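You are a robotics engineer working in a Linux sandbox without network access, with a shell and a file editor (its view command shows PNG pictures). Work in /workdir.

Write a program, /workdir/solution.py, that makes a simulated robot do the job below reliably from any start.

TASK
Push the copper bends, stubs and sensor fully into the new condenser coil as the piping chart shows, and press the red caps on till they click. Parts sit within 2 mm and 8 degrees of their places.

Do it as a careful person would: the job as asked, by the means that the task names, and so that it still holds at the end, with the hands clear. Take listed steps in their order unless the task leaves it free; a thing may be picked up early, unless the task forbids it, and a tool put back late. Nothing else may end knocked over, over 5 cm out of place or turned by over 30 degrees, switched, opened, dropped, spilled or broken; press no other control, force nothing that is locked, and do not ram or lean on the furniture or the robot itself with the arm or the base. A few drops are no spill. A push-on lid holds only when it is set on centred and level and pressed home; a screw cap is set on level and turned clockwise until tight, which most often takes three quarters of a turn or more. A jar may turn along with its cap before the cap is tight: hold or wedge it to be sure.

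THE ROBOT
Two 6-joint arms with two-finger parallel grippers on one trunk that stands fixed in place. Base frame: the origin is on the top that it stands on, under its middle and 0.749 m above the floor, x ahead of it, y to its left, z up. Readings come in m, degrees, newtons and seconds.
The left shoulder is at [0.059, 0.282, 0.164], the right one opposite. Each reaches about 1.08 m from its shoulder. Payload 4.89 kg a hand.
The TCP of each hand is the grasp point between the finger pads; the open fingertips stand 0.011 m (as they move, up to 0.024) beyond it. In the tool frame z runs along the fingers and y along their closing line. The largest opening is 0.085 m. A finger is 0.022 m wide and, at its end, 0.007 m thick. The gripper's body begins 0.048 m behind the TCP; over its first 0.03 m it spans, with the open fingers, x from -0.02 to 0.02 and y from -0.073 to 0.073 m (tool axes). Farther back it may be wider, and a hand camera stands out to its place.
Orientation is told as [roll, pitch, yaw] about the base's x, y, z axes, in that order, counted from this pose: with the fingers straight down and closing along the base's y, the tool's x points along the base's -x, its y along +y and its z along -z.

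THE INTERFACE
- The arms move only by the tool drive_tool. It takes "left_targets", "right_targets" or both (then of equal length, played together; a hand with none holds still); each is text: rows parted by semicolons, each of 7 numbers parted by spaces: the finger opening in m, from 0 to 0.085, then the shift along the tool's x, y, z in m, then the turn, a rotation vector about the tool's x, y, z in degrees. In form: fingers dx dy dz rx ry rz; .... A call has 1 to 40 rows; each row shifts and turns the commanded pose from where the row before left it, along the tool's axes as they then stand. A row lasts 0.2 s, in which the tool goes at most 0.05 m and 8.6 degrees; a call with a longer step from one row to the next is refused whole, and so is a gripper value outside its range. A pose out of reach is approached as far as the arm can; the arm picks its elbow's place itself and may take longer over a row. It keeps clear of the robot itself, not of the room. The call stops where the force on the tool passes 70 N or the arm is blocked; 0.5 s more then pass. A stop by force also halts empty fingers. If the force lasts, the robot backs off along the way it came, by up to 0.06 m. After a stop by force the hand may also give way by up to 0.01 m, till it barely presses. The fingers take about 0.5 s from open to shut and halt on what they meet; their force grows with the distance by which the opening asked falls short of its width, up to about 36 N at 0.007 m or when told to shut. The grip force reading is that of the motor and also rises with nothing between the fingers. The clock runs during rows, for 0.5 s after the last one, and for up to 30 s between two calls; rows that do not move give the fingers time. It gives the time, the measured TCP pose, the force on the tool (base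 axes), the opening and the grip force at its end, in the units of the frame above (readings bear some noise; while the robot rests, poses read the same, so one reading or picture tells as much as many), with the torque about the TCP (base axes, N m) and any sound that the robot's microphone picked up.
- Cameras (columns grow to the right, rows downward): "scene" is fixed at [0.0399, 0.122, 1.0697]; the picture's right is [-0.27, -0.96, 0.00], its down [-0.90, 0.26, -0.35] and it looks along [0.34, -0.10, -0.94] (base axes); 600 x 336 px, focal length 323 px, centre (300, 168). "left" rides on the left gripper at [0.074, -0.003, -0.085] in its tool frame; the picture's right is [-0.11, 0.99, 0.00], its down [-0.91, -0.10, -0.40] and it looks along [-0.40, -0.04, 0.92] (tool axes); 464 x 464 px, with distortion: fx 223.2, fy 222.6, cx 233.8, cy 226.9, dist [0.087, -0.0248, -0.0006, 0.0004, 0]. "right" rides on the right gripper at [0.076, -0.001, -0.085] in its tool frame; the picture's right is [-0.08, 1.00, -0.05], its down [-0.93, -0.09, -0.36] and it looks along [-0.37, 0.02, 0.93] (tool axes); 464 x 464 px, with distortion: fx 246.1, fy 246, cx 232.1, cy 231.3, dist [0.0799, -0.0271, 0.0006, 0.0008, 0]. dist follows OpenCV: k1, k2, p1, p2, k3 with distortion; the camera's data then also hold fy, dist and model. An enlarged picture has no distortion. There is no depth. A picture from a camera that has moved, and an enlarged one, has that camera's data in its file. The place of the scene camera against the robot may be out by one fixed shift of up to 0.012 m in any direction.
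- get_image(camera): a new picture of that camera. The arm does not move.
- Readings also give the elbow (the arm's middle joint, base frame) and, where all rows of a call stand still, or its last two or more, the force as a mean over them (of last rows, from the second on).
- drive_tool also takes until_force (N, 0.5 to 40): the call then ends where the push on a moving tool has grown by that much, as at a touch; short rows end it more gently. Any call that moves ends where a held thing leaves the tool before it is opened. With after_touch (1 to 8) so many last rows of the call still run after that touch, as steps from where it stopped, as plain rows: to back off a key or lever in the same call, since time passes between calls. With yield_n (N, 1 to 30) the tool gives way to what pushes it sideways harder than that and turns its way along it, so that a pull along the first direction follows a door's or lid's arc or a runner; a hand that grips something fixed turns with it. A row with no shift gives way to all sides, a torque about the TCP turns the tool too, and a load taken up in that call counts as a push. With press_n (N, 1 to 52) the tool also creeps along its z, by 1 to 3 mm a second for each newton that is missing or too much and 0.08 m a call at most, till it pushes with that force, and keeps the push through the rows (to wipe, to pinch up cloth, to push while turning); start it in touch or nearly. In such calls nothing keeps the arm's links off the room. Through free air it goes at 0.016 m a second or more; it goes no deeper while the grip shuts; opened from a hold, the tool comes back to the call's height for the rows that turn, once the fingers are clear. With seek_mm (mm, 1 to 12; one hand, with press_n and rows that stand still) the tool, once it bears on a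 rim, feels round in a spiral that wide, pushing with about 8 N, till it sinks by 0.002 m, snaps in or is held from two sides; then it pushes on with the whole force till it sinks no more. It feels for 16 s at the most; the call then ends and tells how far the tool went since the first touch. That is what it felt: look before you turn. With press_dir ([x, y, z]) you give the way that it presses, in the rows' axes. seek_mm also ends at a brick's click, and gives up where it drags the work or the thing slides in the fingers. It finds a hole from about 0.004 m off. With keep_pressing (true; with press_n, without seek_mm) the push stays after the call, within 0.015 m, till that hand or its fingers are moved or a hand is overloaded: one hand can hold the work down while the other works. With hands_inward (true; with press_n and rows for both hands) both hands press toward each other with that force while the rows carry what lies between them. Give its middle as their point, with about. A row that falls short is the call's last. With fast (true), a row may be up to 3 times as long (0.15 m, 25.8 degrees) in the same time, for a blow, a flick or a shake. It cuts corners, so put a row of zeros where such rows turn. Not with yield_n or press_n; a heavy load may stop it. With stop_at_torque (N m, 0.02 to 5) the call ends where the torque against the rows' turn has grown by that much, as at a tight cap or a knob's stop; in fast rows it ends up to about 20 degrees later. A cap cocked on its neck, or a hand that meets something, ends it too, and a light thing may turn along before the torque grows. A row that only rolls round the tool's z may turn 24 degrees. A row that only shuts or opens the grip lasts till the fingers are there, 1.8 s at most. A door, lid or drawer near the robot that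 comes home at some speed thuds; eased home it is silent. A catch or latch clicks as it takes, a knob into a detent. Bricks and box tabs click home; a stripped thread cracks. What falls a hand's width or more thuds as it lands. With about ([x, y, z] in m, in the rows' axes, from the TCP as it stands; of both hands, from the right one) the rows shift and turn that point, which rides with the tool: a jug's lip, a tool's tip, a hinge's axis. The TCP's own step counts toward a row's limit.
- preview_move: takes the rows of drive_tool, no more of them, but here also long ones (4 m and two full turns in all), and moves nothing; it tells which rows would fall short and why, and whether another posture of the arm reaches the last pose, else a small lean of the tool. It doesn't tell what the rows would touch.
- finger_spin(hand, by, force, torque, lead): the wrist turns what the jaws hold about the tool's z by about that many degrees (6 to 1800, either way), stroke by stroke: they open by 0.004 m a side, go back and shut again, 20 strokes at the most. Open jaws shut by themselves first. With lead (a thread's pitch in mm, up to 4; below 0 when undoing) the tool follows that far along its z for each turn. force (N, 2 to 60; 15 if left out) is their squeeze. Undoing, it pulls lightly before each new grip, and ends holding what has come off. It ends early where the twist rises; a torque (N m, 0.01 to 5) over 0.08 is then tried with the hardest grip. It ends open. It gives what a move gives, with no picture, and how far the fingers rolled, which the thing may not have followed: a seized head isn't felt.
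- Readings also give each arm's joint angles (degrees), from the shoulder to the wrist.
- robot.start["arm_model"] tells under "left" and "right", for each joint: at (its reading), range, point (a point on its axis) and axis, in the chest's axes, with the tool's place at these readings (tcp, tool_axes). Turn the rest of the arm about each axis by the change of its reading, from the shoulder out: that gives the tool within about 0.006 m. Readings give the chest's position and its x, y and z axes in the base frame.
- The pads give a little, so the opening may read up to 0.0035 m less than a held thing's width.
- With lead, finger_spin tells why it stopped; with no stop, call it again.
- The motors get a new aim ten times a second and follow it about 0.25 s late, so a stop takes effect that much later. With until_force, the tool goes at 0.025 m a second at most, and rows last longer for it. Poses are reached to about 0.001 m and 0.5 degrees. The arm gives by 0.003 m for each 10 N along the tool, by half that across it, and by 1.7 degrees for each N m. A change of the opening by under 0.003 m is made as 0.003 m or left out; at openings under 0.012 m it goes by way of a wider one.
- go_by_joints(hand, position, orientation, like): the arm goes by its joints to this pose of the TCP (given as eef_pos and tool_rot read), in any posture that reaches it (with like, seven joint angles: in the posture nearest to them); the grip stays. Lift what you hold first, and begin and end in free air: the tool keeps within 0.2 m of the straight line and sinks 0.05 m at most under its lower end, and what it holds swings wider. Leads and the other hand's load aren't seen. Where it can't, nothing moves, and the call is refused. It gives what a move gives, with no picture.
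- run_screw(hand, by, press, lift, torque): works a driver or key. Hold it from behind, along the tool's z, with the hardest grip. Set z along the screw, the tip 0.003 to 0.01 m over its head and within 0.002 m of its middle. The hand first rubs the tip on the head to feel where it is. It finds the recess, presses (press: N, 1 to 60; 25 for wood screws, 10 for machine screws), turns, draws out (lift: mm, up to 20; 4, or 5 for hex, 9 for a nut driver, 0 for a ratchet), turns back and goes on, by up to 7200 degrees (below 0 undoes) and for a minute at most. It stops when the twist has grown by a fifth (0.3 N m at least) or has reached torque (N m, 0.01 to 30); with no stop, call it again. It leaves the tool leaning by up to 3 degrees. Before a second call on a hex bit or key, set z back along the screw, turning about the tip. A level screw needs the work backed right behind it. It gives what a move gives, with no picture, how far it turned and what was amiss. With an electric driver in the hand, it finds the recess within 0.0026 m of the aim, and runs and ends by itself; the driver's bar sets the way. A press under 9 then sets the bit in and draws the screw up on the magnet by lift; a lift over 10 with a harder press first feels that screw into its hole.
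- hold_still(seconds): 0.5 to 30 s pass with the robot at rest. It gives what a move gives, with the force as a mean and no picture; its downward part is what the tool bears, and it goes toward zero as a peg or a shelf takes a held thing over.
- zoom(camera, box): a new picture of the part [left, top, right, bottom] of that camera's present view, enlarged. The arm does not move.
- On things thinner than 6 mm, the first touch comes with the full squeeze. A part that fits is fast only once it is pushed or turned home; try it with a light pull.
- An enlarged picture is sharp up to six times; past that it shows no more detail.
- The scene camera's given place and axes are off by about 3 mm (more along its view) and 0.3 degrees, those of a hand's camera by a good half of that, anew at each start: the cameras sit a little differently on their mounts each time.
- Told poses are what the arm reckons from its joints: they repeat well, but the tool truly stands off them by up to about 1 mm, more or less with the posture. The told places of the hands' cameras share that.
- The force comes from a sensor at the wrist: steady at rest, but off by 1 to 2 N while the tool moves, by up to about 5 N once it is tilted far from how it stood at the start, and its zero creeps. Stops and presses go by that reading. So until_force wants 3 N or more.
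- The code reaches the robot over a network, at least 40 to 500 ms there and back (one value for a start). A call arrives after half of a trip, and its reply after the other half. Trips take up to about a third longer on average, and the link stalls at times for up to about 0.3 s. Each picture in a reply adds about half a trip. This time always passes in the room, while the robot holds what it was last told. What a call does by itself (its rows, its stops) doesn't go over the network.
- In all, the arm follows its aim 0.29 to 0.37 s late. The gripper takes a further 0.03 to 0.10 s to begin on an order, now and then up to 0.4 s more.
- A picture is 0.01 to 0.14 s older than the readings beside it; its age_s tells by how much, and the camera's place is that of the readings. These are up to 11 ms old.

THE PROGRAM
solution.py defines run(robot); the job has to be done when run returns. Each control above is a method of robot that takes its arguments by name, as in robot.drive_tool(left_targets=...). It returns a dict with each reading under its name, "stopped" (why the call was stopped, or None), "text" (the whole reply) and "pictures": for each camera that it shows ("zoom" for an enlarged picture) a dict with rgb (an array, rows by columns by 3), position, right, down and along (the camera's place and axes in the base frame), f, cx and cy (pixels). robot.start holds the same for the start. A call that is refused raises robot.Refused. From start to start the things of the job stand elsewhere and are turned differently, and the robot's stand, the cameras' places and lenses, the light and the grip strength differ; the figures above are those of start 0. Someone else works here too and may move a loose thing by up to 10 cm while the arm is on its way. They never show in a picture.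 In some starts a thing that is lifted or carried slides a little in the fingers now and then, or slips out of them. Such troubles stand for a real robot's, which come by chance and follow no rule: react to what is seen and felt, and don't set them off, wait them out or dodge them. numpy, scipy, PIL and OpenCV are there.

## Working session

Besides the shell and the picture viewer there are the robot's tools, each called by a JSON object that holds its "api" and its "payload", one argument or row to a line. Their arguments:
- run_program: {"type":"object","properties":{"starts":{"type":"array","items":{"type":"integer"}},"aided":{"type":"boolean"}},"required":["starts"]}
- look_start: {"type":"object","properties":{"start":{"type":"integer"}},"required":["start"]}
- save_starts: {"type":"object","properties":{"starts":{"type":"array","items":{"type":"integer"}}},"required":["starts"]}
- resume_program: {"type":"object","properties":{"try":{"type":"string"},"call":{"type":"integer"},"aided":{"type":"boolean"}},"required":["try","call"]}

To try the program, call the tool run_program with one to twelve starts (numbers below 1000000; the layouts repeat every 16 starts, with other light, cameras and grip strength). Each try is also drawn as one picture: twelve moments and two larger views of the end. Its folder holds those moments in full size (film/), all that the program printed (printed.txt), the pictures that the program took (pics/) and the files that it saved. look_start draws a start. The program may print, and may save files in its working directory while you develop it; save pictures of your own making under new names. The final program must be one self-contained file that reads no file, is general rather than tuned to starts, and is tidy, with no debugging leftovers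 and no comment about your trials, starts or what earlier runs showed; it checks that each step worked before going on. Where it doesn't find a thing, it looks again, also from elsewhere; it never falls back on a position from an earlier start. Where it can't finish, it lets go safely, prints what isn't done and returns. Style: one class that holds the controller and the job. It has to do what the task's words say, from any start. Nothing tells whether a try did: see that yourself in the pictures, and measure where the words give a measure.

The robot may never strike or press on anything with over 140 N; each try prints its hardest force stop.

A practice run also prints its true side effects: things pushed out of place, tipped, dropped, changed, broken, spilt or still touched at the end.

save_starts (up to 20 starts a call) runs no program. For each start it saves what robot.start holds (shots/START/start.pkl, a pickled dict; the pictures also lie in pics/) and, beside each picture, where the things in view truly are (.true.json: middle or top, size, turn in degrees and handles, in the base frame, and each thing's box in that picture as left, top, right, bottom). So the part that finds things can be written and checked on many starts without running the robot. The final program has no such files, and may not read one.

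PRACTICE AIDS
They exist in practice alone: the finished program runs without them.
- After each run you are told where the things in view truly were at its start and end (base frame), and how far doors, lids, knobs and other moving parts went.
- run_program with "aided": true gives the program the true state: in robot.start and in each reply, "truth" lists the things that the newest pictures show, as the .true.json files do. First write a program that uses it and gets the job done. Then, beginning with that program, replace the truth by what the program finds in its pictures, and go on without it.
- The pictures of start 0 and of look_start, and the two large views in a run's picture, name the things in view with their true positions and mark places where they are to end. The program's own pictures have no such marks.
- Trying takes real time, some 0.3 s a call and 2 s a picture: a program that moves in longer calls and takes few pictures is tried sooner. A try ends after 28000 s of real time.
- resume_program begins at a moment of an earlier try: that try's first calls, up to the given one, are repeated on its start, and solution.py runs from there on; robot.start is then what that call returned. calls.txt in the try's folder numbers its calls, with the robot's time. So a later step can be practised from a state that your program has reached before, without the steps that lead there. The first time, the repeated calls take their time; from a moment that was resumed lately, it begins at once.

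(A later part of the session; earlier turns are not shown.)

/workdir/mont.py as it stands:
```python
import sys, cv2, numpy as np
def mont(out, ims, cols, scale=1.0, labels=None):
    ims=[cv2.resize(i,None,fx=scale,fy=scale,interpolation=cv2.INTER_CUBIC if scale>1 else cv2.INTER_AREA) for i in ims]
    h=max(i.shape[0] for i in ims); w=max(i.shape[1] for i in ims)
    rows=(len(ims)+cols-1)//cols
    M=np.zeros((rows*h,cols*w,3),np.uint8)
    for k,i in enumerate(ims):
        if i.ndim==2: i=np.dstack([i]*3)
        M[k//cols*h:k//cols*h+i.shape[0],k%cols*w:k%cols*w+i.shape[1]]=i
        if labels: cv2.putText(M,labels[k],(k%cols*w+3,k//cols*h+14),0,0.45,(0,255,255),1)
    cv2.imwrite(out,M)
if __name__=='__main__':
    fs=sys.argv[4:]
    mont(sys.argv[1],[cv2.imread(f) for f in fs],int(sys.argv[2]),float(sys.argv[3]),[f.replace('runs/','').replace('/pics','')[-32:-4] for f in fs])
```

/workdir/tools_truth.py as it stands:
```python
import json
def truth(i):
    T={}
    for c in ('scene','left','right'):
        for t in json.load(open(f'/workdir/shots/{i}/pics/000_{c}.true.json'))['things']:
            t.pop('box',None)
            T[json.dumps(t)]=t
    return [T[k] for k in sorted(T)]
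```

```bash
cd /workdir/dev; sed -n 965,1345p main.py
```

```text
    def locate_chart(self, view):
        """The chart's pose and a function that gives the colours at places on its diagram."""
        picture = blurred(view.rgb, 0.8)
        log = np.log(picture + 8)
        vivid = ramp(log.max(2) - log.min(2), 0.3, 0.7)
        lean = pose(turn=(0, 30, 0))

        def pixels(places, boards):
            flat = apply(lean, np.c_[0 * places[:, 0], places[:, 1], places[:, 0] + 0.196])
            x, y, yaw, size = np.atleast_2d(boards).T[..., None]
            foot = x + 1j * y + size * np.exp(1j * np.radians(yaw)) * (flat[:, :2] @ [1, 1j])
            return project(view, apply(self.work, np.dstack([foot.real, foot.imag, size * flat[:, 2]])))

        bars = grid(-0.08, (np.arange(-2, 3)[:, None] * 0.079 + [-0.03, 0, 0.03]).ravel())
        inked = np.vstack([HOLES[:, :2], WELL[:2], bars])
        blank = np.vstack([lattice((-0.095, -0.064, -0.028, 0.028), np.linspace(-0.17, 0.17, 8)),
                           lattice((-0.08, -0.013, 0.013), (-0.2, 0.2)),
                           grid(-0.08, np.arange(-1.5, 2) * 0.079)])

        def mismatch(boards, image):
            return sample(image, pixels(blank, boards)).mean(1) - sample(image, pixels(inked, boards)).mean(1)

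        boards = grid(np.arange(0.12, 0.27, 0.008), np.arange(-0.2, 0.2, 0.008), np.arange(-12, 13, 4.0),
                      (0.97, 1.0, 1.03)).reshape(-1, 4)
        soft, steps = blurred(vivid, 2.5), np.vstack([np.zeros(4), np.diag([0.005, 0.005, 2, 0.015])])
        rough = np.concatenate([mismatch(some, soft) for some in np.array_split(boards, 10)])
        best = min((minimize(lambda b: mismatch(b, soft)[0], board, method="Nelder-Mead",
                             options={"initial_simplex": board + steps})
                    for board in boards[np.argsort(rough)[:8]]), key=lambda result: result.fun).x
        paper = np.median(sample(picture, pixels(blank, best))[0], 0) + 1
        frame = self.work @ pose((*best[:2], 0), (0, 0, best[2])) @ lean
        return frame, lambda places: sample(picture, pixels(places, best))[0] / paper

    @staticmethod
    def decode_chart(colours_at):
        """The (kind, holes) that the diagram shows, or None if they do not add up."""
        def tints(places):
            log = np.log(colours_at(places) + 0.05)
            return log - log.mean(1, keepdims=True)

        kinds = ("short", "tall", "necked", "collared", None)
        legend = np.vstack([tints(grid(-0.08, np.arange(2, -2, -1) * 0.079)), np.zeros(3)])

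        def read(places):
            return [kinds[i] for i in norm(tints(places)[:, None] - legend, axis=2).argmin(1)]

        marks = read(HOLES)
        found = [(kind, (i,)) for i, kind in enumerate(marks) if kind in ("necked", "collared")]
        for i, j in itertools.combinations(range(24), 2):
            kind = marks[i]
            if kind == marks[j] and abs(norm(HOLES[i] - HOLES[j]) - SPAN.get(kind, 0)) < 0.001:
                line = read(np.linspace(HOLES[i], HOLES[j], 15))
                if line[7] is not None and line.count(None) <= 2:
                    found.append((kind, (i, j)))
        return found if sorted(i for _, holes in found for i in holes) == list(range(24)) else None

    def read_chart(self):
        viewpoints = (0, 0, -38), (0.04, 0.1, -35), (0.03, -0.1, -35)
        for (x, y, pitch), hand in itertools.product(viewpoints, SIDE):
            if self.visit(hand, self.work @ pose((x, y, 0.34)), 0, pitch):
                frame, colours_at = self.locate_chart(self.look(hand))
                plan = self.decode_chart(colours_at)
                if plan:
                    break
        else:
            raise RuntimeError("the piping chart could not be read")
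        self.chart = frame
        for kind, holes in plan:
            ends = HOLES[list(holes)]
            label = "-".join(("front ", "back ")[i // 12] + str(i % 12 + 1) for i in holes)
            self.add_slot(kind, label, ends.mean(0), np.angle((ends[-1] - ends[0]) @ [1, 1j, 0], True))
            if kind == "collared":
                self.add_slot("cap", label, ends[0] + [0, 0, HEIGHT[kind] - DEPTH[kind]])
        self.add_slot("sensor", "the well", WELL)

    def add_slot(self, kind, label, mouth, yaw=0.0):
        seat = pose((mouth - [0, 0, DEPTH[kind]]) * self.scale, (0, 0, yaw))
        self.slots.append(SimpleNamespace(kind=kind, label=label, pose=seat, filled=False, home=False))

    def seat(self, hand, slot):
        """The pose of the part that sits home in this slot, as this arm reckons it."""
        return self.coil[hand] @ slot.pose

    def open_slots(self, kind):
        """The empty slots of this kind under which all that belongs there is home."""
        def under(low, high):
            return (norm((low.pose - high.pose)[:2, 3]) < 0.005
                    and (low.kind, high.kind) in (("short", "tall"), ("collared", "cap")))

        return [slot for slot in self.slots if slot.kind == kind and not slot.filled
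                and all(low.home for low in self.slots if under(low, slot))]

    # ------------------------------------------------------------------ seeing the parts

    def laid(self, kind, rotation):
        """The pose of a part so turned that touches the ground, its middle above the origin."""
        frame = rotation @ pose(-self.shape(kind).middle)
        return raised(frame, -apply(frame, self.shape(kind).rings)[..., 2].min())

    def stances(self, kind, step=15):
        """The poses in which a part can stand or lie on the bench."""
        turns = [(0, yaw) for yaw in range(0, 180, step)] if kind in SPAN else [(0, 0), (180, 0)]
        turns += [(90, yaw) for yaw in range(0, 360, step)]
        return [self.laid(kind, pose(turn=(0, 0, yaw)) @ pose(turn=(tilt, 0, 0))) for tilt, yaw in turns]

    def match(self, guesses, shifts, views):
        """For each group of shifts, a few shifted (kind, pose) that cover most of their colour."""
        centre = np.mean([apply(frame, self.shape(kind).middle) for kind, frame in guesses], 0)
        cells, scores = grid(np.arange(-54, 55), np.arange(-54, 55))[..., ::-1], 0
        for view in views:
            origin, cell = project(view, centre), 0.0015 * pixels_per_metre(view, centre)
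            votes = {colour: sample(blurred((2.4 * self.colour_map(view, colour) - 1) * view.seen, cell / 2),
                                    origin + cell * cells) for colour in ("copper", "red", "blue")}
            offsets, rows = (project(view, centre + shifts) - origin) / cell, []
            for kind, frame in guesses:
                rows.append(0)
                for colour, rings in self.shape(kind).pieces.items():
                    rings = project(view, apply(frame, rings[:, ::2]))
                    mask, corner = silhouette((rings - origin) / cell * 3, 2)
                    mask = cv2.blur(mask.astype(np.float32), (3, 3))[::3, ::3]
                    cover = cv2.filter2D(votes[colour], -1, mask, anchor=(0, 0),
                                         borderType=cv2.BORDER_CONSTANT)
                    rows[-1] += sample(cover, offsets + corner / 3 + 54)
            scores = scores + np.array(rows)
        found = []
        for group, table in zip(shifts, scores.swapaxes(0, 1)):
            found += varied((guesses[i][0], pose(group[table[i].argmax()]) @ guesses[i][1])
                            for i in np.argsort(-table.max(1)))
        return found

    def outline(self, kind, frame, view):
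        """Points of the part on its outline in this view, and the outline's normals there."""
        body = self.shape(kind)
        cell = pixels_per_metre(view, frame[:3, 3]) / 3000
        mask, corner = silhouette(project(view, apply(frame, body.rings)) / cell, 2)
        line = max(cv2.findContours(mask, cv2.RETR_EXTERNAL, cv2.CHAIN_APPROX_NONE)[0], key=len)[:, 0]
        normals = unit(np.roll(line, -4, 0) - np.roll(line, 4, 0))[::3, ::-1] * [-1, 1]
        tree = cKDTree(project(view, apply(frame, body.skin)) / cell - corner)
        return body.skin[tree.query(line[::3] + 3 * normals)[1]], normals

    def edges(self, kind, frame, view, reach):
        """For visible outline points: how far out the picture's edge lies, and how plain it is."""
        points, normals = self.outline(kind, frame, view)
        normals = normals * pixels_per_metre(view, frame[:3, 3])
        pixels, offsets = project(view, apply(frame, points)), np.linspace(-reach, reach, 31)
        lines = pixels[:, None] + normals[:, None] * offsets[:, None]
        step = 0.0005 * normals[:, None]
        fall = sample(view.warmth, lines - step) - sample(view.warmth, lines + step)
        if kind == "sensor":
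            fall[points[:, 2] > 0.02105 * self.scale] *= -1
        fall *= np.exp(-(offsets / reach) ** 2 / 2)
        seen = np.minimum(sample(view.seen, pixels + 0.0015 * normals), sample(view.seen, pixels)) > 0.5
        plain = ramp(fall.max(1), 0.03, 0.12) * (fall.argmax(1) % 30 > 0)
        return points[seen], normals[seen], offsets[fall.argmax(1)][seen], plain[seen]

    def refine(self, kind, frame, views, spread):
        """Pulls a pose onto the edges in the views, as far as spread (shift, turn) makes likely."""
        pivot, change = pose(apply(frame, self.shape(kind).middle)), np.zeros(6)

        def changed(amounts):
            return pivot @ pose(*(amounts * spread).reshape(2, 3)) @ inv(pivot) @ frame

        for reach in (0.004, 0.003, 0.0025, 0.002, 0.0015, 0.0012):
            rows, wanted = [np.eye(6)], [-change]
            nudged = [changed(change + 0.01 * axis) for axis in np.vstack([np.zeros(6), np.eye(6)])]
            for view in views:
                points, normals, off, plain = self.edges(kind, nudged[0], view, reach)
                out = np.array([(project(view, apply(trial, points)) * normals).sum(1) for trial in nudged])
                weight = np.sqrt(plain / (1 + (3 * off / reach) ** 2) ** 2) / 0.001
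                rows.append(((out[1:] - out[0]) * 100 * weight / (normals ** 2).sum(1)).T)
                wanted.append(off * weight)
            change = change + np.linalg.lstsq(np.vstack(rows), np.concatenate(wanted), rcond=None)[0]
        return changed(change)

    def agreement(self, kind, frame, views):
        """From 0 to 1: how well the part's colours fill its silhouette and end there."""
        inside, union, body = 0.0, 1.0, self.shape(kind)
        for view in views:
            cell = pixels_per_metre(view, frame[:3, 3]) / 2000
            mask, corner = silhouette(project(view, apply(frame, body.rings)) / cell, 14)
            pixels = (np.indices(mask.shape)[::-1].transpose(1, 2, 0) + corner) * cell
            seen = sample(view.seen, pixels)
            colour = np.max([sample(self.colour_map(view, name), pixels) for name in body.pieces], 0) * seen
            inside += (colour * mask).sum()
            union += (np.maximum(seen, 0.1) * mask + colour * (1 - mask)).sum()
        return inside / union

    def sharpness(self, kind, frame, views):
        """The share of the part's visible outline that lies on an edge in the views."""
        found = [self.edges(kind, frame, view, 0.002)[2:] for view in views]
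        off, plain = (np.concatenate(values) for values in zip(*found))
        return (plain * ramp(abs(off), 0.0012, 0.0005)).sum() / (len(off) + 10)

    def fits(self, guesses, shifts, views, spread):
        """The likeliest of these guesses, each refined and rated by how well it explains close views."""
        found = []
        for kind, frame in self.match(guesses, shifts, views):
            frame = self.refine(kind, frame, views, np.array(spread))
            quality = math.sqrt(self.agreement(kind, frame, views) * self.sharpness(kind, frame, views))
            found.append(SimpleNamespace(kind=kind, pose=frame, quality=quality))
        return found

    def resting_guesses(self, point, reach, leaning=False):
        """The ways in which any part may rest near the point, and its shifts at several heights."""
        foot, near = pose((*point[:2], self.work[2, 3])), np.arange(-reach, reach, 0.0015)
        guesses = [(kind, foot @ stance) for kind in HEIGHT for stance in self.stances(kind)]
        if leaning:
            turns = Rotation.from_quat(self.random.normal(size=(500, 4))).as_rotvec(degrees=True)
            guesses = [(kind, foot @ self.laid(kind, pose(turn=turn)))
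                       for kind in HEIGHT for turn in (turns if kind in SPAN else turns[:150])]
        return guesses, grid(near, near, (0, 0.004, 0.008, 0.016)).reshape(-1, 4, 3).swapaxes(0, 1)

    def fit_resting(self, point, views):
        """The part that close views show at the point; rather one that rests on something."""
        supports = np.vstack([self.low_fixtures(), self.bench()])

        def merit(fit):
            afloat = abs(distances(apply(fit.pose, self.shape(fit.kind).skin), supports).min())
            return fit.quality - 0.12 * ramp(afloat, 0.0012, 0.004) - 3 * norm((self.middle(fit) - point)[:2])

        found = []
        for leaning in (False, True):
            if max(map(merit, found), default=0) < 0.7:
                found += self.fits(*self.resting_guesses(point, 0.03, leaning), views,
                                   (0.005, 0.005, 0.002, 5 + 10 * leaning, 5 + 10 * leaning, 15))
        best = max(found, key=merit)
        if best.kind == "cap" and sum(self.cap_vote(best, view) for view in views) < 0:
            best.pose = best.pose @ pose(2 * self.shape("cap").middle, (180, 0, 0))
        return best

    def cap_vote(self, cap, view):
        """Above zero if the view bears out which end of the cap is its mouth, darker than its rim."""
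        facing = unit(view.camera[:3, 3] - self.middle(cap)) @ cap.pose[:3, 2]
        ring = self.shape("cap").rings[0]
        end = cap.pose @ pose(2 * self.shape("cap").middle * (facing > 0))
        inner, rim = (project(view, apply(end, share * ring)) for share in (0.4, 0.8))
        hollow = ramp(abs(np.median(sample(view.light, rim)) - sample(view.light, inner)).mean(), 0.05, 0.25)
        return (0.5 - hollow) * facing ** 3 * sample(view.seen, rim).min()

    def find_parts(self, views):
        """The loose parts on which overlapping views of the bench agree, taken off them one by one."""
        space = apply(self.work, grid(np.arange(-0.33, 0.385, 0.003), np.arange(-0.62, 0.6, 0.003),
                                      (0.008, 0.018, 0.03, 0.042, 0.054)))
        pixels = [project(view, space) for view in views]
        count = np.maximum(sum(sample(view.seen, where) for view, where in zip(views, pixels)), 1.4)
        parts, searched = [], set()
        for least_width in (1, 1, 3, 1):
            votes = sum(sample(np.maximum(view.warm, view.blue) * view.seen, where)
                        for view, where in zip(views, pixels))
            share = cv2.blur(votes / count, (least_width, least_width)).max(2)
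            solid = cv2.dilate((share > 0.6).astype(np.uint8), np.ones((3, 3)))
            _, _, stats, middles = cv2.connectedComponentsWithStats(solid)
            spots = {(round(row), round(column), 1)
                     for column, row in middles[(stats[:, 4] > 12) & (stats[:, 2:4].max(1) < 60)]}
            for spot in sorted(spots - searched):
                part = self.sight(space[spot], views)
                if part and all(norm(self.middle(part) - self.middle(other)) > 0.014 for other in parts):
                    parts.append(part)
                    for view in views:
                        self.rub_out(part, view)
            searched |= spots
        return parts

    def sight(self, point, views):
        """The part that the nearest of these distant views show at or beside the point, or None."""
        views = [view for view in views if sample(view.seen, project(view, point[None]))[0] > 0.5]
        views = sorted(views, key=lambda view: norm(view.camera[:3, 3] - point))[:4]
        guesses, shifts = self.resting_guesses(point, 0.036)
        shifts = shifts.reshape(1, -1, 3) * np.array([[[0.3, 0.3, 1]], [[1, 1, 1]]])
        best, most = None, 0.25
        for kind, frame in self.match(guesses, shifts, views) if views else []:
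            quality = self.agreement(kind, frame, views)
            part = loose_part(kind, frame, quality)
            merit = quality - 6 * norm((self.middle(part) - point)[:2])
            if merit > most:
                best, most = part, merit
        return best

    def rub_out(self, part, view):
        rings = np.round(project(view, apply(part.pose, self.shape(part.kind).rings))).astype(np.int32)
        for image, i in itertools.product((view.warm, view.blue), range(len(rings) - 1)):
            hull = cv2.convexHull(rings[i:i + 2].reshape(-1, 2))
            cv2.polylines(cv2.fillConvexPoly(image, hull, 0), [hull], True, 0, 3)

    def middle(self, part):
        return apply(part.pose, self.shape(part.kind).middle)

    def survey(self):
        """Looks over the whole bench, each time from somewhat different places."""
        shift = (0.0, -0.05, 0.04)[self.surveys % 3]
        self.surveys += 1
        views = []
        for hand in (self.worker, OTHER[self.worker]):
            for x, y in ((0.0, 0.09), (0.2, 0.09), (0.2, 0.28), (0.0, 0.28), (0.0, 0.46), (0.2, 0.46)):
                spot = self.work @ pose((x + shift, (y + shift / 2) * SIDE[hand], 0))
                if self.visit(hand, raised(spot, 0.33)):
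                    views.append(self.look_down(hand, spot[:3, 3]))
        if len(views) < 2:
            raise RuntimeError("the bench could not be looked over")
        self.parts, self.surveyed = self.find_parts(views), True

    def examine(self, hand, part):
        """Settles a part's kind and pose by close views from two or three sides."""
        views, point = [], self.middle(part)
        for _ in range(3):
            self.travel(hand, self.vantage(hand, point, views))
            views.append(self.look_down(hand, point, 0.06))
            if len(views) > 1:
                fit = self.fit_resting(point, views)
                if fit.quality > 0.7 and abs(fit.pose[2, 2]) > 0.95:
                    break
        if fit.quality < 0.3 and part.quality > 0.45:
            raise self.missing(f"the {NAME[part.kind]} is gone on a closer look")
        if fit.quality < 0.5:
            part.quality = 0
            raise RuntimeError(f"what looked like a {NAME[part.kind]} is none on a closer look")
        part.kind, part.pose, part.quality, part.examined = fit.kind, fit.pose, fit.quality, True

    def missing(self, message):
        """The error for a part that is not where it was thought to be; it calls for a new survey."""
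        self.surveyed = False
        return RuntimeError(message)

    def look_at_held(self, hand):
        """The other hand's picture of this one's fingers, placed in the tool frame by their outline."""
        point = np.array([0, 0, 0.03])
        view = self.look(OTHER[hand], apply(self.tool(hand), point))
        view.camera = inv(self.tool(hand)) @ self.coil[hand] @ inv(self.coil[OTHER[hand]]) @ view.camera
        self.mark_colours(view, point, min(self.wood[OTHER[hand], "zoom"], 0.15))
        coloured = np.maximum(view.warm, view.blue)
        shade = np.percentile(view.light, 70) - view.light
        view.seen = 1 - ramp(shade, 0.3, 0.5) * (1 - coloured)
        eye, cells = view.camera[:3, 3], grid(np.arange(-25, 105), np.arange(-170, 171)) * 0.0003
        plane = cells @ np.array([[0, 0, 1], unit(np.cross(eye, [0, 0, 1]))])
        fingers = crossed(eye, plane[:, 32:-32] - eye, finger_solids(self.state[hand + "_opening"]))
        votes = sample((2 * ramp(shade, 0.1, 0.25) - 1) * (1 - coloured), project(view, plane))
        score = cv2.matchTemplate(votes, 2 * fingers.astype(np.float32) - 1, cv2.TM_CCORR)
        view.camera = pose(plane[0, 32] - plane[0, blurred(score, 1.5).argmax()]) @ view.camera
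        return view

    def fit_held(self, views):
        """The part in the fingers, which may have slid and swung between the pads."""
        pinch, near = pose((0, 0, 0.018)), np.arange(-0.012, 0.0125, 0.001)
        guesses = [(self.held.kind, pinch @ pose(turn=(0, swing, 0)) @ inv(pinch) @ self.held.pose)
                   for swing in range(-48, 49, 8)]
        found = self.fits(guesses, grid(near, 0, near).reshape(1, -1, 3), views,
                          (0.004, 0.0005, 0.004, 2, 10, 2))
        return max(found, key=lambda fit: fit.quality)

    def measure_held(self, hand):
        """Shows the part to the other hand, which measures how it sits in the fingers."""
        watcher, side, held = OTHER[hand], SIDE[hand], self.held
        beside = downward((0, -side * 0.34, -0.005), 90 * side, -64)
        offsets = lattice((0, -0.04, 0.04), side * np.arange(-0.08, 0.25, 0.04), (0, 0.04))
        posts = [(25 * abs(offset).sum(), self.work @ pose(offset + [0.12, side * 0.04, 0.24]) @ beside)
                 for offset in offsets]
        self.set_gap(watcher, WIDE)
        post, views, yaws = self.easiest(watcher, posts, WIDE, 0.015), [], (35, -35, 145, -145)
        for _ in range(2):
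            shows = [(0, post @ inv(beside) @ downward((0, 0, 0), yaw)) for yaw in yaws]
            show = self.easiest(hand, shows, 0, 0.02)
            moves = [(watcher, post), (hand, show)]
            for either, goal in 2 * (moves if self.route(watcher, post) else moves[::-1]):
                if not self.stands_at(either, goal):
                    self.travel(either, goal)
            views.append(self.look_at_held(hand))
            yaw = turn_of(inv(self.work) @ show @ DOWN)[2]
            yaws = (-yaw, 180 - yaw)
        fit = self.fit_held(views)
        if fit.quality < 0.5:
            raise RuntimeError(f"the {NAME[held.kind]} is not seen well in the fingers")
        # A slide along the fingers that shows at every pick is really a difference between the arms.
        if not held.measured:
            self.slides[hand].append((self.middle(fit) - self.middle(held))[2])
        held.pose, held.measured = raised(fit.pose, -np.median(self.slides[hand])), True

    # ------------------------------------------------------------------ choosing grips

    def grips(self, kind, frame):
        """The ways to take a resting part by either hand, cheapest first."""
        found = []
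```

```bash
cd /workdir/dev; sed -n 1345,1790p main.py
```

```text
        found = []
        for cost, hold, point, width in holds(kind, self.scale):
            tool = frame @ hold
            if abs(tool[2, 1]) > 0.35 or tool[2, 2] > -0.45:
                continue
            cost += 3 * (1 + tool[2, 2]) + 3 * abs(tool[2, 1])
            for hand in SIDE:
                joints = joints_for(hand, tool)
                if joints is not None:
                    strain = abs(joints[5] - joints[0]) / 300 + max(75 - joints[2], 0) / 12
                    on_its_side = SIDE[hand] * (tool[1, 3] + self.work[1, 3] / 2)
                    price = cost + strain - 3 * on_its_side + 0.3 * (hand != self.worker)
                    grip = SimpleNamespace(hand=hand, tool=tool, hold=inv(hold), point=point, drift=(0, 0),
                                           width=width, gap=round(width + JAW_SPARE, 3))
                    grip.cost = price + 3 * sum(alike(grip, other) for other in self.tried)
                    found.append(grip)
        return sorted(found, key=lambda grip: grip.cost)

    @staticmethod
    def way_out(choice):
        """Poses on the way up from a grip: between the jaws at first, then drifting as it says."""
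        start = 0.012 * (np.array([0, 0, 1]) - choice.tool[2, 1] * choice.tool[:3, 1])
        return [choice.tool] + [pose(start + height * np.r_[choice.drift, 1]) @ choice.tool
                                for height in (0, 0.012, 0.028, 0.048)]

    def room(self, choice, solids, need=LEAST_ROOM):
        """The least clearance on the way to and from a grip, or one that is less than needed."""
        joints = joints_for(choice.hand, choice.tool)
        least = -1.0 if joints is None else 0.002 * abs(joints - JOINT_RANGE).min()
        for tool in self.way_out(choice):
            if least >= need:
                least = min(least, self.clearance(choice.hand, tool, choice.gap, solids))
        return least

    def eased(self, grip, kind, solids):
        """The grip turned and shifted a little, to where it has most room."""
        pad, pinch = pose(apply(grip.hold, grip.point)), pose(grip.point)
        on_a_round = kind not in SPAN or grip.point[0] != 0
        limits = [20 * on_a_round, 10, 0.003, 0.8, 0.8]

        def altered(amounts):
            spin, pitch, aside, *drift = np.tanh(amounts) * limits
            hold = (pad @ pose((aside, 0, 0), (0, pitch, 0)) @ inv(pad) @ grip.hold
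                    @ pinch @ pose(turn=(0, 0, spin)) @ inv(pinch))
            changes = {"tool": grip.tool @ grip.hold @ inv(hold), "hold": hold, "drift": drift}
            return SimpleNamespace(**{**vars(grip), **changes})

        def crowding(amounts):
            way = self.way_out(altered(amounts))
            rooms = [self.clearance(grip.hand, tool, grip.gap, solids) for tool in way]
            return np.logaddexp.reduce(np.array(rooms) / -0.001) + 0.02 * amounts @ amounts

        simplex = np.vstack([np.zeros(5), 0.4 * np.eye(5)])
        return altered(minimize(crowding, simplex[0], method="Nelder-Mead",
                                options={"initial_simplex": simplex, "maxfev": 120}).x)

    def tight_grips(self, kind, grips, solids):
        """The roomiest of these grips that are unlike each other, each eased."""
        chosen = []
        for grip in sorted(grips, key=lambda grip: -self.clearance(grip.hand, grip.tool, grip.gap, solids)):
            if len(chosen) < 14 and not any(alike(grip, other) for other in chosen):
                chosen.append(grip)
        return sorted((self.eased(grip, kind, solids) for grip in chosen), key=lambda grip: grip.cost)

    def cheapest(self, choices, solids, need=LEAST_ROOM, usable=None):
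        """Of choices sorted by cost, the best once lack of room is counted in; None if none fits."""
        best, least = None, np.inf
        for choice in choices:
            if choice.cost >= least:
                break
            room = self.room(choice, solids, need)
            cost = choice.cost + 3 * max(1 - room / 0.008, 0) ** 2
            if room >= need and cost < least and (usable is None or usable(choice)):
                best, least = choice, cost
        return best

    def placings(self, grip, targets, lean):
        """The tool poses that put a gripped part at these (cost, pose, slot), cheapest first."""
        found, offset = [], inv(grip.hold)
        for cost, frame, slot in targets:
            tool = raised(frame @ offset, 0 if slot else 0.002)
            steep = -tool[2, 2] > math.cos(math.radians(lean)) and abs(tool[2, 1]) < 0.2
            joints = joints_for(grip.hand, tool) if steep else None
            if joints is not None:
                price = cost + abs(joints[5] - joints[0]) / 200 + abs(joints[4] - 90) / 60
                found.append(SimpleNamespace(hand=grip.hand, tool=tool, pose=frame, slot=slot, cost=price,
                                             drift=(0, 0), gap=round(grip.width + 0.007, 3)))
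        return sorted(found, key=lambda placing: placing.cost)

    def way_in(self, search, grip, need=LEAST_ROOM):
        """How a part so gripped goes into an open slot, or None."""
        targets = [(-6 * SIDE[grip.hand] * slot.pose[1, 3], self.seat(grip.hand, slot) @ spin, slot)
                   for slot in self.open_slots(search.kind) for spin in self.shape(search.kind).spins]
        return self.cheapest(self.placings(grip, targets, 56), search.solids, need)

    def free_spots(self, solids):
        """A few roomy places on the bench, each with the room round it."""
        spots = apply(self.work, lattice(np.arange(-0.14, 0.25, 0.02), np.arange(-0.36, 0.41, 0.02), 0))
        worth, found = np.minimum(distances(spots, solids), 0.09), []
        worth[norm(abs(spots[:, :2]) - abs(SHOULDER[:2]), axis=1) < 0.27] = 0
        while worth.max() > 0.04 and len(found) < 6:
            found.append((spots[worth.argmax()], worth.max()))
            worth[norm(spots - found[-1][0], axis=1) < 0.12] = 0
        return found

    def leading_on(self, search, choices, need, key, onward):
        """The cheapest choice from which there is a way onward; each key is looked into only once."""
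        def usable(choice):
            if key(choice) not in search.known:
                search.known[key(choice)] = onward(choice)
            return search.known[key(choice)]

        hopeful = (choice for choice in choices if search.known.get(key(choice), True))
        return self.cheapest(hopeful, search.solids, need, usable)

    def way_down(self, search, grip, moves, need=LEAST_ROOM):
        """How to set a gripped part on free bench, so many moves from its slot (0: anyhow), or None."""
        kind, body = search.kind, self.shape(search.kind)
        if moves == 0:
            height = max(apply(grip.hold, body.skin)[:, 2].max(), fingertip(0) + 0.002)
            stances = [pose((0, 0, height), turn) @ DOWN @ grip.hold for turn in ALL_ROUND[::2]]
        else:
            stances = [pose(turn=turn) for turn in ALL_ROUND[::2]]
            stances += [lying @ spin for lying in self.stances(kind, 45)[-8:] for spin in body.spins]
        here = self.aim[grip.hand][:3, 3]
        targets = [(norm(spot - here) - 20 * room - 4 * stance[2, 2], pose(spot) @ stance, None)
                   for spot, room in search.spots for stance in stances]

        def onward(rest):
            return moves == 0 or self.way_up(search, self.grips(kind, rest.pose), moves, search.spare)

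        return self.leading_on(search, self.placings(grip, targets, 68), need,
                               lambda rest: (moves, signature(kind, rest.pose)), onward)

    def way_up(self, search, grips, moves, need=LEAST_ROOM):
        """The best of the grips from which a resting part gets into a slot in so many moves, or None."""
        def onward(grip):
            if moves == 1:
                return self.way_in(search, grip, search.spare / 3)
            return self.way_down(search, grip, moves - 1, search.spare)

        return self.leading_on(search, grips, need,
                               lambda grip: (moves, signature(search.kind, grip.hold), grip.hand), onward)

    def searches(self, kind, solids):
        """Searches for a way into a slot, with their numbers of moves: first those with room to spare."""
        roomy, tight = (SimpleNamespace(kind=kind, solids=solids, spots=self.free_spots(solids),
                                        spare=spare, known={}) for spare in (0.0075, 0.003))
        return (roomy, 1), (roomy, 2), (tight, 1), (roomy, 3), (tight, 2)

    def plan_grip(self, part):
        """The grip with which a resting part's way into a slot begins, or None."""
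        solids, grips = self.obstacles(but=part), self.grips(part.kind, part.pose)
        searches = self.searches(part.kind, solids)
        best = self.way_up(searches[0][0], grips, 1, 0.003)
        if best is None:
            grips = sorted(grips + self.tight_grips(part.kind, grips, solids), key=lambda grip: grip.cost)
        for search, moves in searches:
            best = best or self.way_up(search, grips, moves)
        return best

    def plan_drag(self, part):
        """How shut fingertips can draw a part towards open bench: the hand, its pose and the shift."""
        solids, skin = self.obstacles(but=part), apply(part.pose, self.shape(part.kind).skin[::5])

        def crowding(shift):
            gaps = [distances(skin + share * shift, solids).min() for share in (0.2, 0.4, 0.7, 1)]
            headroom = distances(skin + shift + [0, 0, 0.08], solids).min()
            return -20 * min(min(gaps) + 0.001, 0) - min(gaps[-1], 0.02) - headroom

        touches, crest = [], skin[skin[:, 2] > skin[:, 2].max() - 0.001]
        for lean in np.linspace(0, 60, 3000):
            towards, yaw = self.random.uniform(0, 360, 2)
            leaning = pose(self.random.choice(crest), (0, 0, towards)) @ pose(turn=(lean, 0, 0))
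            tool = leaning @ downward((0, 0, 0), yaw)
            touches.append(tool @ pose((*np.tanh(10 * tool[2, :2]) * [0.011, 0.007], -fingertip(0))))
        touches = [(hand, tool) for tool in touches for hand in SIDE
                   if self.clearance(hand, tool, 0, solids) > 0.003]
        for shift in sorted((pose(turn=turn)[:3, 0] * 0.04 for turn in ALL_ROUND), key=crowding)[:6]:
            for hand, tool in touches:
                if all(self.clearance(hand, pose(share * step) @ tool, 0, solids) > 0.003
                       for share in (1, 0.5) for step in (shift, shift + [0, 0, 0.04])):
                    return hand, tool, shift
        raise RuntimeError(f"the {NAME[part.kind]} cannot be reached where it is")

    # ------------------------------------------------------------------ handling one part

    def spans(self, hand, width):
        return -0.0035 < self.state[hand + "_opening"] - width < 0.005

    def check_grip(self):
        hand, held = self.worker, self.held
        fallen = "left the tool" in str(self.state["stopped"])
        if self.spans(hand, held.width) and not fallen:
            return
        self.aim = {either: self.tool(either) for either in SIDE}
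        held.width = self.state[hand + "_opening"]
        if fallen or held.width < 0.003:
            self.held = None
        raise self.missing(f"the {NAME[held.kind]} has slipped")

    def pick(self, part, grip):
        hand, solids = grip.hand, self.obstacles(but=part)
        self.worker = hand
        self.tried.append(grip)
        self.set_gap(hand, grip.gap)
        self.travel(hand, self.way_out(grip)[-1], [grip.tool])
        view = self.look_down(hand, self.middle(part), 0.05)
        frame = self.refine(part.kind, part.pose, [view], np.array([0.002, 0.002, 1e-5, 0.01, 0.01, 1]))
        if len(self.edges(part.kind, frame, view, 0.002)[0]) < 25:
            frame = part.pose
        elif self.sharpness(part.kind, frame, [view]) < 0.35:
            raise self.missing(f"the {NAME[part.kind]} is no longer where it was")
        way = [frame @ inv(part.pose) @ tool for tool in self.way_out(grip)]
        part.blocked = not self.follow(hand, way[-2::-1], until_force=10)
        if part.blocked:
            raise RuntimeError(f"the fingers met something on their way to the {NAME[part.kind]}")
        self.set_gap(hand, 0)
        if not self.spans(hand, grip.width):
            self.set_gap(hand, grip.gap)
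            raise self.missing(f"the fingers missed the {NAME[part.kind]}")
        self.held = SimpleNamespace(kind=part.kind, pose=inv(self.tool(hand)) @ frame, width=grip.width,
                                    measured=False)
        self.parts = [other for other in self.parts if other is not part]
        load, gap = self.load(hand), round(grip.width, 3)

        def lift(shift):
            return [pose((*shift, 0)) @ tool for tool in way[1:]]

        def ease(shift):
            room = min(self.clearance(hand, tool, gap, solids, load=load) for tool in lift(shift)[1:])
            return min(room, 0.005) - norm(shift) / 10

        shift = max(lattice((0, -0.006, 0.006), (0, -0.006, 0.006)), key=ease)
        self.go(hand, raised(way[0], 0.003), *lift(shift))

    def drag(self, part):
        """Slides a part out of a corner or a heap in which the fingers cannot close on it."""
        hand, tool, shift = self.plan_drag(part)
        self.set_gap(hand, 0)
        self.travel(hand, raised(pose(shift) @ tool, 0.04), [tool])
        zero = self.force(hand)
        if self.follow(hand, [raised(pose(0.2 * shift) @ tool, 0.02), raised(tool, 0.004)], until_force=5):
            self.feel_down(hand, raised(tool, -0.005), 3)
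        self.press(hand, zero + 6)
        self.follow(hand, [pose(shift) @ self.aim[hand]], 0.003, until_force=15)
        self.back_off(hand, 0.04)
        self.mishaps.append(self.middle(part))
        part.pose, part.examined, part.blocked = pose(0.7 * shift) @ part.pose, False, False

    def let_go(self, hand, gap, height):
        self.set_gap(hand, gap)
        self.held = None
        self.back_off(hand, height)

    def set_down(self, rest):
        hand, kind = rest.hand, self.held.kind
        self.travel(hand, raised(rest.tool, 0.05), [rest.tool])
        self.go(hand, raised(rest.tool, 0.003), until_force=8)
        self.feel_down(hand, raised(rest.tool, -0.007), 3)
        self.parts.append(loose_part(kind, rest.pose, 1.0))
        self.let_go(hand, rest.gap + 0.006, 0.06)

    def insert(self, placing):
        """Leads the part in as far as its tight fit and lets go; False if it would not enter."""
        hand, tool, depth = placing.hand, placing.tool, DEPTH[placing.slot.kind]
        above = raised(tool, depth + 0.03)
        self.travel(hand, above, [tool])

        def push(force):
            goal = raised(self.aim[hand], tool[2, 3] - self.aim[hand][2, 3] - 0.007)
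            return self.feel_down(hand, goal, force) - 0.007

        if self.follow(hand, [raised(tool, depth + 0.002)], until_force=8):
            left = push(8)
            if left > 0.004:
                left = push(16)
            if abs(left - depth) < 0.003:
                way = [float(v) for v in -self.aim[hand][2, :3]]
                self.drive(hand, [STILL] * 3, press_n=18, press_dir=way, seek_mm=4)
                self.aim[hand] = self.tool(hand)
                left = push(16)
            if depth - 0.0045 < left < depth - 0.0015:
                left = push(30)
            if -0.003 < left < depth - 0.003:
                placing.slot.filled = True
                self.let_go(hand, placing.gap, 0.035)
                return True
        self.back_off(hand, above[2, 3] - self.aim[hand][2, 3], 0.01)
        return False

    def press_home(self, hand, slot):
        """Presses on the part with the shut fingertips, and checks how deep it then sits."""
        top = apply(self.seat(hand, slot), (0, 0, HEIGHT[slot.kind] * self.scale + fingertip(0)))
        yaw = turn_of(self.seat(hand, slot))[2]
        hover, solids = DEPTH[slot.kind] + 0.004, self.obstacles()
        choices = [(0, downward(top + [0, 0, hover], yaw + turn)) for turn in range(0, 360, 15)]

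        def has_room_below(tool):
            return self.clearance(hand, raised(tool, 0.004 - hover), 0, solids) > 0.002

        above = self.easiest(hand, choices, 0, 0.008, has_room_below)
        self.set_gap(hand, 0)
        self.travel(hand, above, [raised(above, -hover)])
        zero = self.force(hand)
        self.follow(hand, [raised(above, -hover - 0.004)], 0.0025, until_force=5)
        proud = self.tool(hand)[2, 3] - top[2]
        caps_home = sum(other.home for other in self.slots if other.kind == "cap")
        for force in PRESS_FORCES:
            if not slot.home and -0.0025 < proud < DEPTH[slot.kind] - 0.002:
                proud = self.press(hand, zero + force) - top[2]
                clicked = slot.kind != "cap" or self.clicks > caps_home
                slot.home = clicked and -0.0025 < proud < SEATED_WITHIN
        self.back_off(hand, 0.05)
        slot.filled = proud > -0.0025
        if not slot.filled:
            raise self.missing(f"no {NAME[slot.kind]} is felt at {slot.label}")
        if not slot.home:
            raise RuntimeError(f"the {NAME[slot.kind]} at {slot.label} does not go home")

    def present_grip(self):
        return SimpleNamespace(hand=self.worker, hold=self.held.pose, width=self.held.width)

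    def handle(self, part, kinds):
        """Brings a part into its slot, or to a free spot where it can be gripped better."""
        grip = self.cheapest(self.grips(part.kind, part.pose), self.obstacles(but=part))
        hand = grip.hand if grip else "left" if part.pose[1, 3] > 0 else "right"
        self.examine(OTHER[hand] if self.failures(self.middle(part)) == 1 else hand, part)
        if part.kind not in kinds or not self.open_slots(part.kind):
            return
        grip = None if part.blocked and part.quality < 0.75 else self.plan_grip(part)
        if grip is None:
            self.drag(part)
            return
        self.pick(part, grip)
        search, _ = self.searches(part.kind, self.obstacles())[0]
        for _ in range(3):
            self.measure_held(self.worker)
            placing = self.way_in(search, self.present_grip())
            if placing is None:
                break
            if self.insert(placing):
                self.press_home(self.worker, placing.slot)
                return
        self.put_aside()

    def put_aside(self):
        searches = self.searches(self.held.kind, self.obstacles())
        for search, moves in (*searches[:3], (searches[0][0], 0)):
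            rest = self.way_down(search, self.present_grip(), moves)
            if rest:
                self.set_down(rest)
                return
        raise RuntimeError(f"there is no room to set the {NAME[self.held.kind]} down")

    def recover(self):
        """After a step that failed: lifts the hands out of the work and frees them."""
        for hand in SIDE:
            if self.tool(hand)[2, 3] < self.work[2, 3] + 0.2:
                self.follow(hand, [raised(self.aim[hand], 0.05)], 0.02, until_force=20)
        if self.held is not None:
            self.put_aside()

    # ------------------------------------------------------------------ the job

    def prepare(self):
        for hand in SIDE:
            x, y, z = self.aim[hand][:3, 3]
            self.go(hand, raised(self.aim[hand], max(0.38 - z, 0)), downward((min(x, 0.45), y, 0.38)))
        coil = self.find_coil()
        for hand in ("right", "left"):
            self.place_coil(hand, coil)
            coil = self.calibrate(hand, coil)
        self.worker = "left"
        self.read_chart()

    def attempt(self, step, *arguments):
        try:
            step(*arguments)
            return True
        except (RuntimeError, ValueError, cv2.error) as trouble:
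            print("Setback:", trouble)
            return False

    def failures(self, place):
        return sum(norm(place - mishap) < 0.02 for mishap in self.mishaps)

    def next_step(self, kinds, thorough):
        """The step that brings this stage on, its arguments and its place; None if there is none.

        A thorough search also takes a close look at what seemed to be parts of other kinds.
        """
        for slot in self.slots:
            place = (self.work @ slot.pose)[:3, 3]
            if slot.kind in kinds and slot.filled and not slot.home and self.failures(place) < 3:
                hands = sorted(SIDE, key=lambda hand: -SIDE[hand] * place[1])
                return self.press_home, (hands[self.failures(place) % 2], slot), place
        wanted = [kind for kind in kinds if self.open_slots(kind)]
        choice = [part for part in self.parts if part.quality > 0 and self.failures(self.middle(part)) < 3
                  and part.kind in (wanted if part.examined else NAME if thorough else kinds)]
        if not wanted or not choice:
            return None
        part = min(choice, key=lambda part: 2 * self.failures(self.middle(part)) + (part.pose[2, 2] < 0.9)
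                   + 5 * max(0.6 - part.quality, 0) + 2 * (abs(part.pose[1, 3] - self.work[1, 3]) > 0.42)
                   - SIDE[self.worker] * part.pose[1, 3])
        return self.handle, (part, kinds), self.middle(part)

    def do_stage(self, kinds):
        slots = [slot for slot in self.slots if slot.kind in kinds and not slot.home]
        self.mishaps, self.tried, searches = [], [], 0
        for _ in range(45 + 4 * len(slots)):
            if self.held is not None:
                self.attempt(self.recover)
                continue
            wanted = any(self.open_slots(kind) for kind in kinds)
            if wanted and not self.surveyed:
                self.attempt(self.survey)
            found = self.next_step(kinds, searches == 2)
            if found is None:
                if not wanted or searches == 3:
                    return
                searches, self.surveyed = searches + 1, False
            elif not self.attempt(found[0], *found[1]):
                self.mishaps.append(found[2])
                self.attempt(self.recover)

    def run(self):
        if self.attempt(self.prepare):
            for kinds in STAGES:
                self.do_stage(kinds)
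        self.attempt(self.recover)
        for hand in SIDE:
            self.attempt(self.park, hand)
        undone = [f"{NAME[slot.kind]} at {slot.label}" for slot in self.slots if not slot.home]
        if undone or not self.slots:
            print("Not done:", ", ".join(undone) or "no part is fitted")
        else:
            print("All parts are pressed home.")


def run(robot):
    CoilFitter(robot).run()
```

```bash
cd /workdir/dev; cat votes.py; cat t4.py; cat off.py; grep -n "SURVEY\|survey" ../runs/018_start48/printed.txt | head -30; ls ../runs/018_start48 | head -20
```

```text
from off import *
ims=[]
for a in sys.argv[1:]:
    run,s,k=a.split(':'); f=sorted(glob.glob(f'../runs/{int(run):03d}_start{s}/*_survey.pkl'))[int(k)]; c,d=load(f); views=d['views']; print(c.wood)
    space = apply(c.work, grid(np.arange(-0.33, 0.385, 0.003), np.arange(-0.62, 0.6, 0.003),(0.008, 0.018, 0.03, 0.042, 0.054)))
    pixels = [project(view, space) for view in views]
    count = np.maximum(sum(sample(view.seen, where) for view, where in zip(views, pixels)), 1.4)
    votes = sum(sample(np.maximum(view.warm, view.blue) * view.seen, where) for view, where in zip(views, pixels))
    m=(votes/count).max(2); im=(np.dstack([m*(m<=.6),m*(m<=.6),m])*255).astype(np.uint8)
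    im=cv2.resize(im,(812,464),interpolation=cv2.INTER_NEAREST)
    ims.append(np.hstack([im]+[(np.dstack([v.blue,v.warm,v.red*v.warm])*200+(1-v.seen[...,None])*55).astype(np.uint8) for v in views[-2:]]))
cv2.imwrite('/workdir/pics/a.png',np.vstack(ims))
"""regression: first surveys"""
from off import *
from multiprocessing import Pool
def one(f):
    s=int(f.split('start')[1].split('/')[0]); c,d=load(f)
    P=c.find_parts(d['views']); L=layout(s); o=[]; lo=1
    for p in P:
        t=min(L,key=lambda t:norm(t['centre']-c.middle(p))); e=c.middle(p)-t['centre']; w=apply(inv(c.work),c.middle(p))
        if norm(e)<.02:
            lo=min(lo,p.quality)
            if norm(e)>.007 or KN[t['name']]!=p.kind or (p.kind!='cap' and (p.pose[2,2]<.5)!=(t['tilt']>45)): o.append(f"{KN[t['name']]}->{p.kind}{'(lying)'*int(p.pose[2,2]<.5)} {p.quality:.2f} e{norm(e)*1000:.0f}")
        elif w[1]<.42: o.append(f"+{p.kind} {p.quality:.2f} {np.round(w[:2]*1000)}")
    o+=[f"MISS {KN[t['name']]} {np.round(apply(inv(c.work),t['centre'])[:2]*1000)}" for t in L if min(norm(t['centre']-c.middle(p)) for p in P)>.02]
    return f'{s}: n{len(P)}/{len(L)} lo {lo:.2f} '+'; '.join(o)
if __name__=='__main__':
    fs=[sorted(glob.glob(d+'/*_survey.pkl'))[:1] for a in sys.argv[1:] for d in sorted(glob.glob('../runs/'+a))]
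    for r in Pool(2).imap(one,sum(fs,[])): print(r)
import sys, os; os.environ['OMP_NUM_THREADS']='1'; os.environ['OPENBLAS_NUM_THREADS']='1'
sys.path[:0]=['/workdir/dev','/workdir']
import pickle, glob, time, json
import main as M
from main import *
from mont import mont
from tools_truth import truth
np.set_printoptions(precision=4, suppress=True, linewidth=220)
def mm(v): return np.round(np.asarray(v) * 1000, 1)
KN={"short return bend":"short","tall crossover bend":"tall","necked liquid stub":"necked","collared gas stub":"collared","blue coil sensor":"sensor","red dust cap":"cap"}
def layout(i):
    P=[]
    for s in range(i%16,56,16):
        for t in truth(s):
            if t['name'] in KN and all(norm(np.array(t['centre'])-p['centre'])>.01 for p in P): P.append(t)
    return P
def fresh(s):
    return CoilFitter(SimpleNamespace(start=pickle.load(open(f'/workdir/shots/{s}/start.pkl','rb'))))
def undump(f):
    d=pickle.load(open(f,'rb')); c=CoilFitter.__new__(CoilFitter); c.__dict__.update(d['self'])
    for v in d.get('views',[]):
        if hasattr(v,'seen'): v.seen=(v.seen/255).astype(np.float32)
    return c,d
_W={}
def balances(f):
    dd=os.path.dirname(f)
    if dd not in _W:
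        if os.path.exists(dd+'/bal.pk'): _W[dd]=pickle.load(open(dd+'/bal.pk','rb'))
        else:
            L=[undump(g) for g in sorted(glob.glob(dd+'/*_coil.pkl'))]; L=[(c,d) for c,d in L if d['rim'] is not None]
            B={(h,'zoom'):c.bench_warmth(d['views']) for h,(c,d) in zip(('right','left'),L)}
            c,d=undump(sorted(glob.glob(dd+'/*_survey.pkl'))[0])
            for h in SIDE: B[h,'whole']=c.bench_warmth([v for v in d['views'] if abs(c.lens[h].focal[0]-v.focal[0])<.01][:1])
            _W[dd]=B; pickle.dump(B,open(dd+'/bal.tmp%d'%os.getpid(),'wb')); os.rename(dd+'/bal.tmp%d'%os.getpid(),dd+'/bal.pk')
    return _W[dd]
def load(f):
    """undump with the colours marked"""
    c,d=undump(f); c.random=np.random.default_rng(0)
    if not getattr(c,'wood',None): c.wood=balances(f)
    if '_survey' in f:
        for v in d['views']: c.mark_parts(v,v.camera[:3,3]*[1,1,0]+[.075,0,0],c.wood[min(SIDE,key=lambda h:abs(c.lens[h].focal[0]-v.focal[0])),'whole'])
    elif '_held' in f:
        for v in d['views']: c.mark_colours(v,np.array([0,0,.03]),min(c.wood[OTHER[c.worker],'zoom'],.15))
    elif '_fit' in f:
        if 'point' not in d: d['point']=np.mean([apply(fr,c.shape(k).middle) for k,fr in d['guesses']],0)
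        h=min(SIDE,key=lambda h:norm((c.tool(h)@c.mount[h]-d['views'][-1].camera)[:3,3]))
        for v in d['views']: c.mark_parts(v,d['point'],c.wood[h,'zoom'])
    return c,d
001_coil.pkl
002_coil.pkl
003_coil.pkl
004_coil.pkl
005_coil.pkl
006_chart.pkl
007_survey.pkl
008_fit.pkl
009_held.pkl
010_fit.pkl
011_held.pkl
012_fit.pkl
013_held.pkl
014_fit.pkl
015_held.pkl
016_fit.pkl
017_held.pkl
018_fit.pkl
019_held.pkl
020_fit.pkl
```

```bash
cd /workdir/dev; python3 t4.py '018_*'; python3 votes.py 18:48:0 18:48:1; grep -n "parts\b\|PARTS" ../runs/018_start48/printed.txt | cut -c1-400 | head -20
```

```text
40: n21/17 lo 0.60 
41: n23/16 lo 0.47 +cap 0.83 [-117. -434.]; collared->necked(lying) 0.64 e8; collared->necked(lying) 0.70 e4
44: n22/17 lo 0.55 +necked 0.34 [-106.   -8.]
46: n23/16 lo 0.47 +necked 0.63 [ 42. -52.]
47: n21/17 lo 0.54 tall->tall 0.58 e9
48: n21/17 lo 0.70 MISS sensor [58. 75.]
51: n22/17 lo 0.66 
52: n22/17 lo 0.60 +necked 0.30 [-105.    3.]
53: n22/16 lo 0.62 short->collared(lying) 0.79 e7; +sensor 0.70 [-110.  144.]; +sensor 0.35 [ -42. -187.]
58: n24/17 lo 0.63 +sensor 0.34 [ -41. -186.]; collared->necked(lying) 0.63 e2
59: n22/16 lo 0.47 +cap 0.79 [  83. -133.]; collared->necked(lying) 0.73 e3
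62: n22/16 lo 0.59 +necked 0.64 [ 43. -53.]
{('right', 'zoom'): np.float32(0.18121624), ('right', 'whole'): np.float32(0.30675268), ('left', 'zoom'): np.float32(0.37408304), ('left', 'whole'): np.float32(0.39794254)}
{('right', 'zoom'): np.float32(0.18121624), ('right', 'whole'): np.float32(0.30675268), ('left', 'zoom'): np.float32(0.37408304), ('left', 'whole'): np.float32(0.39794254)}
```

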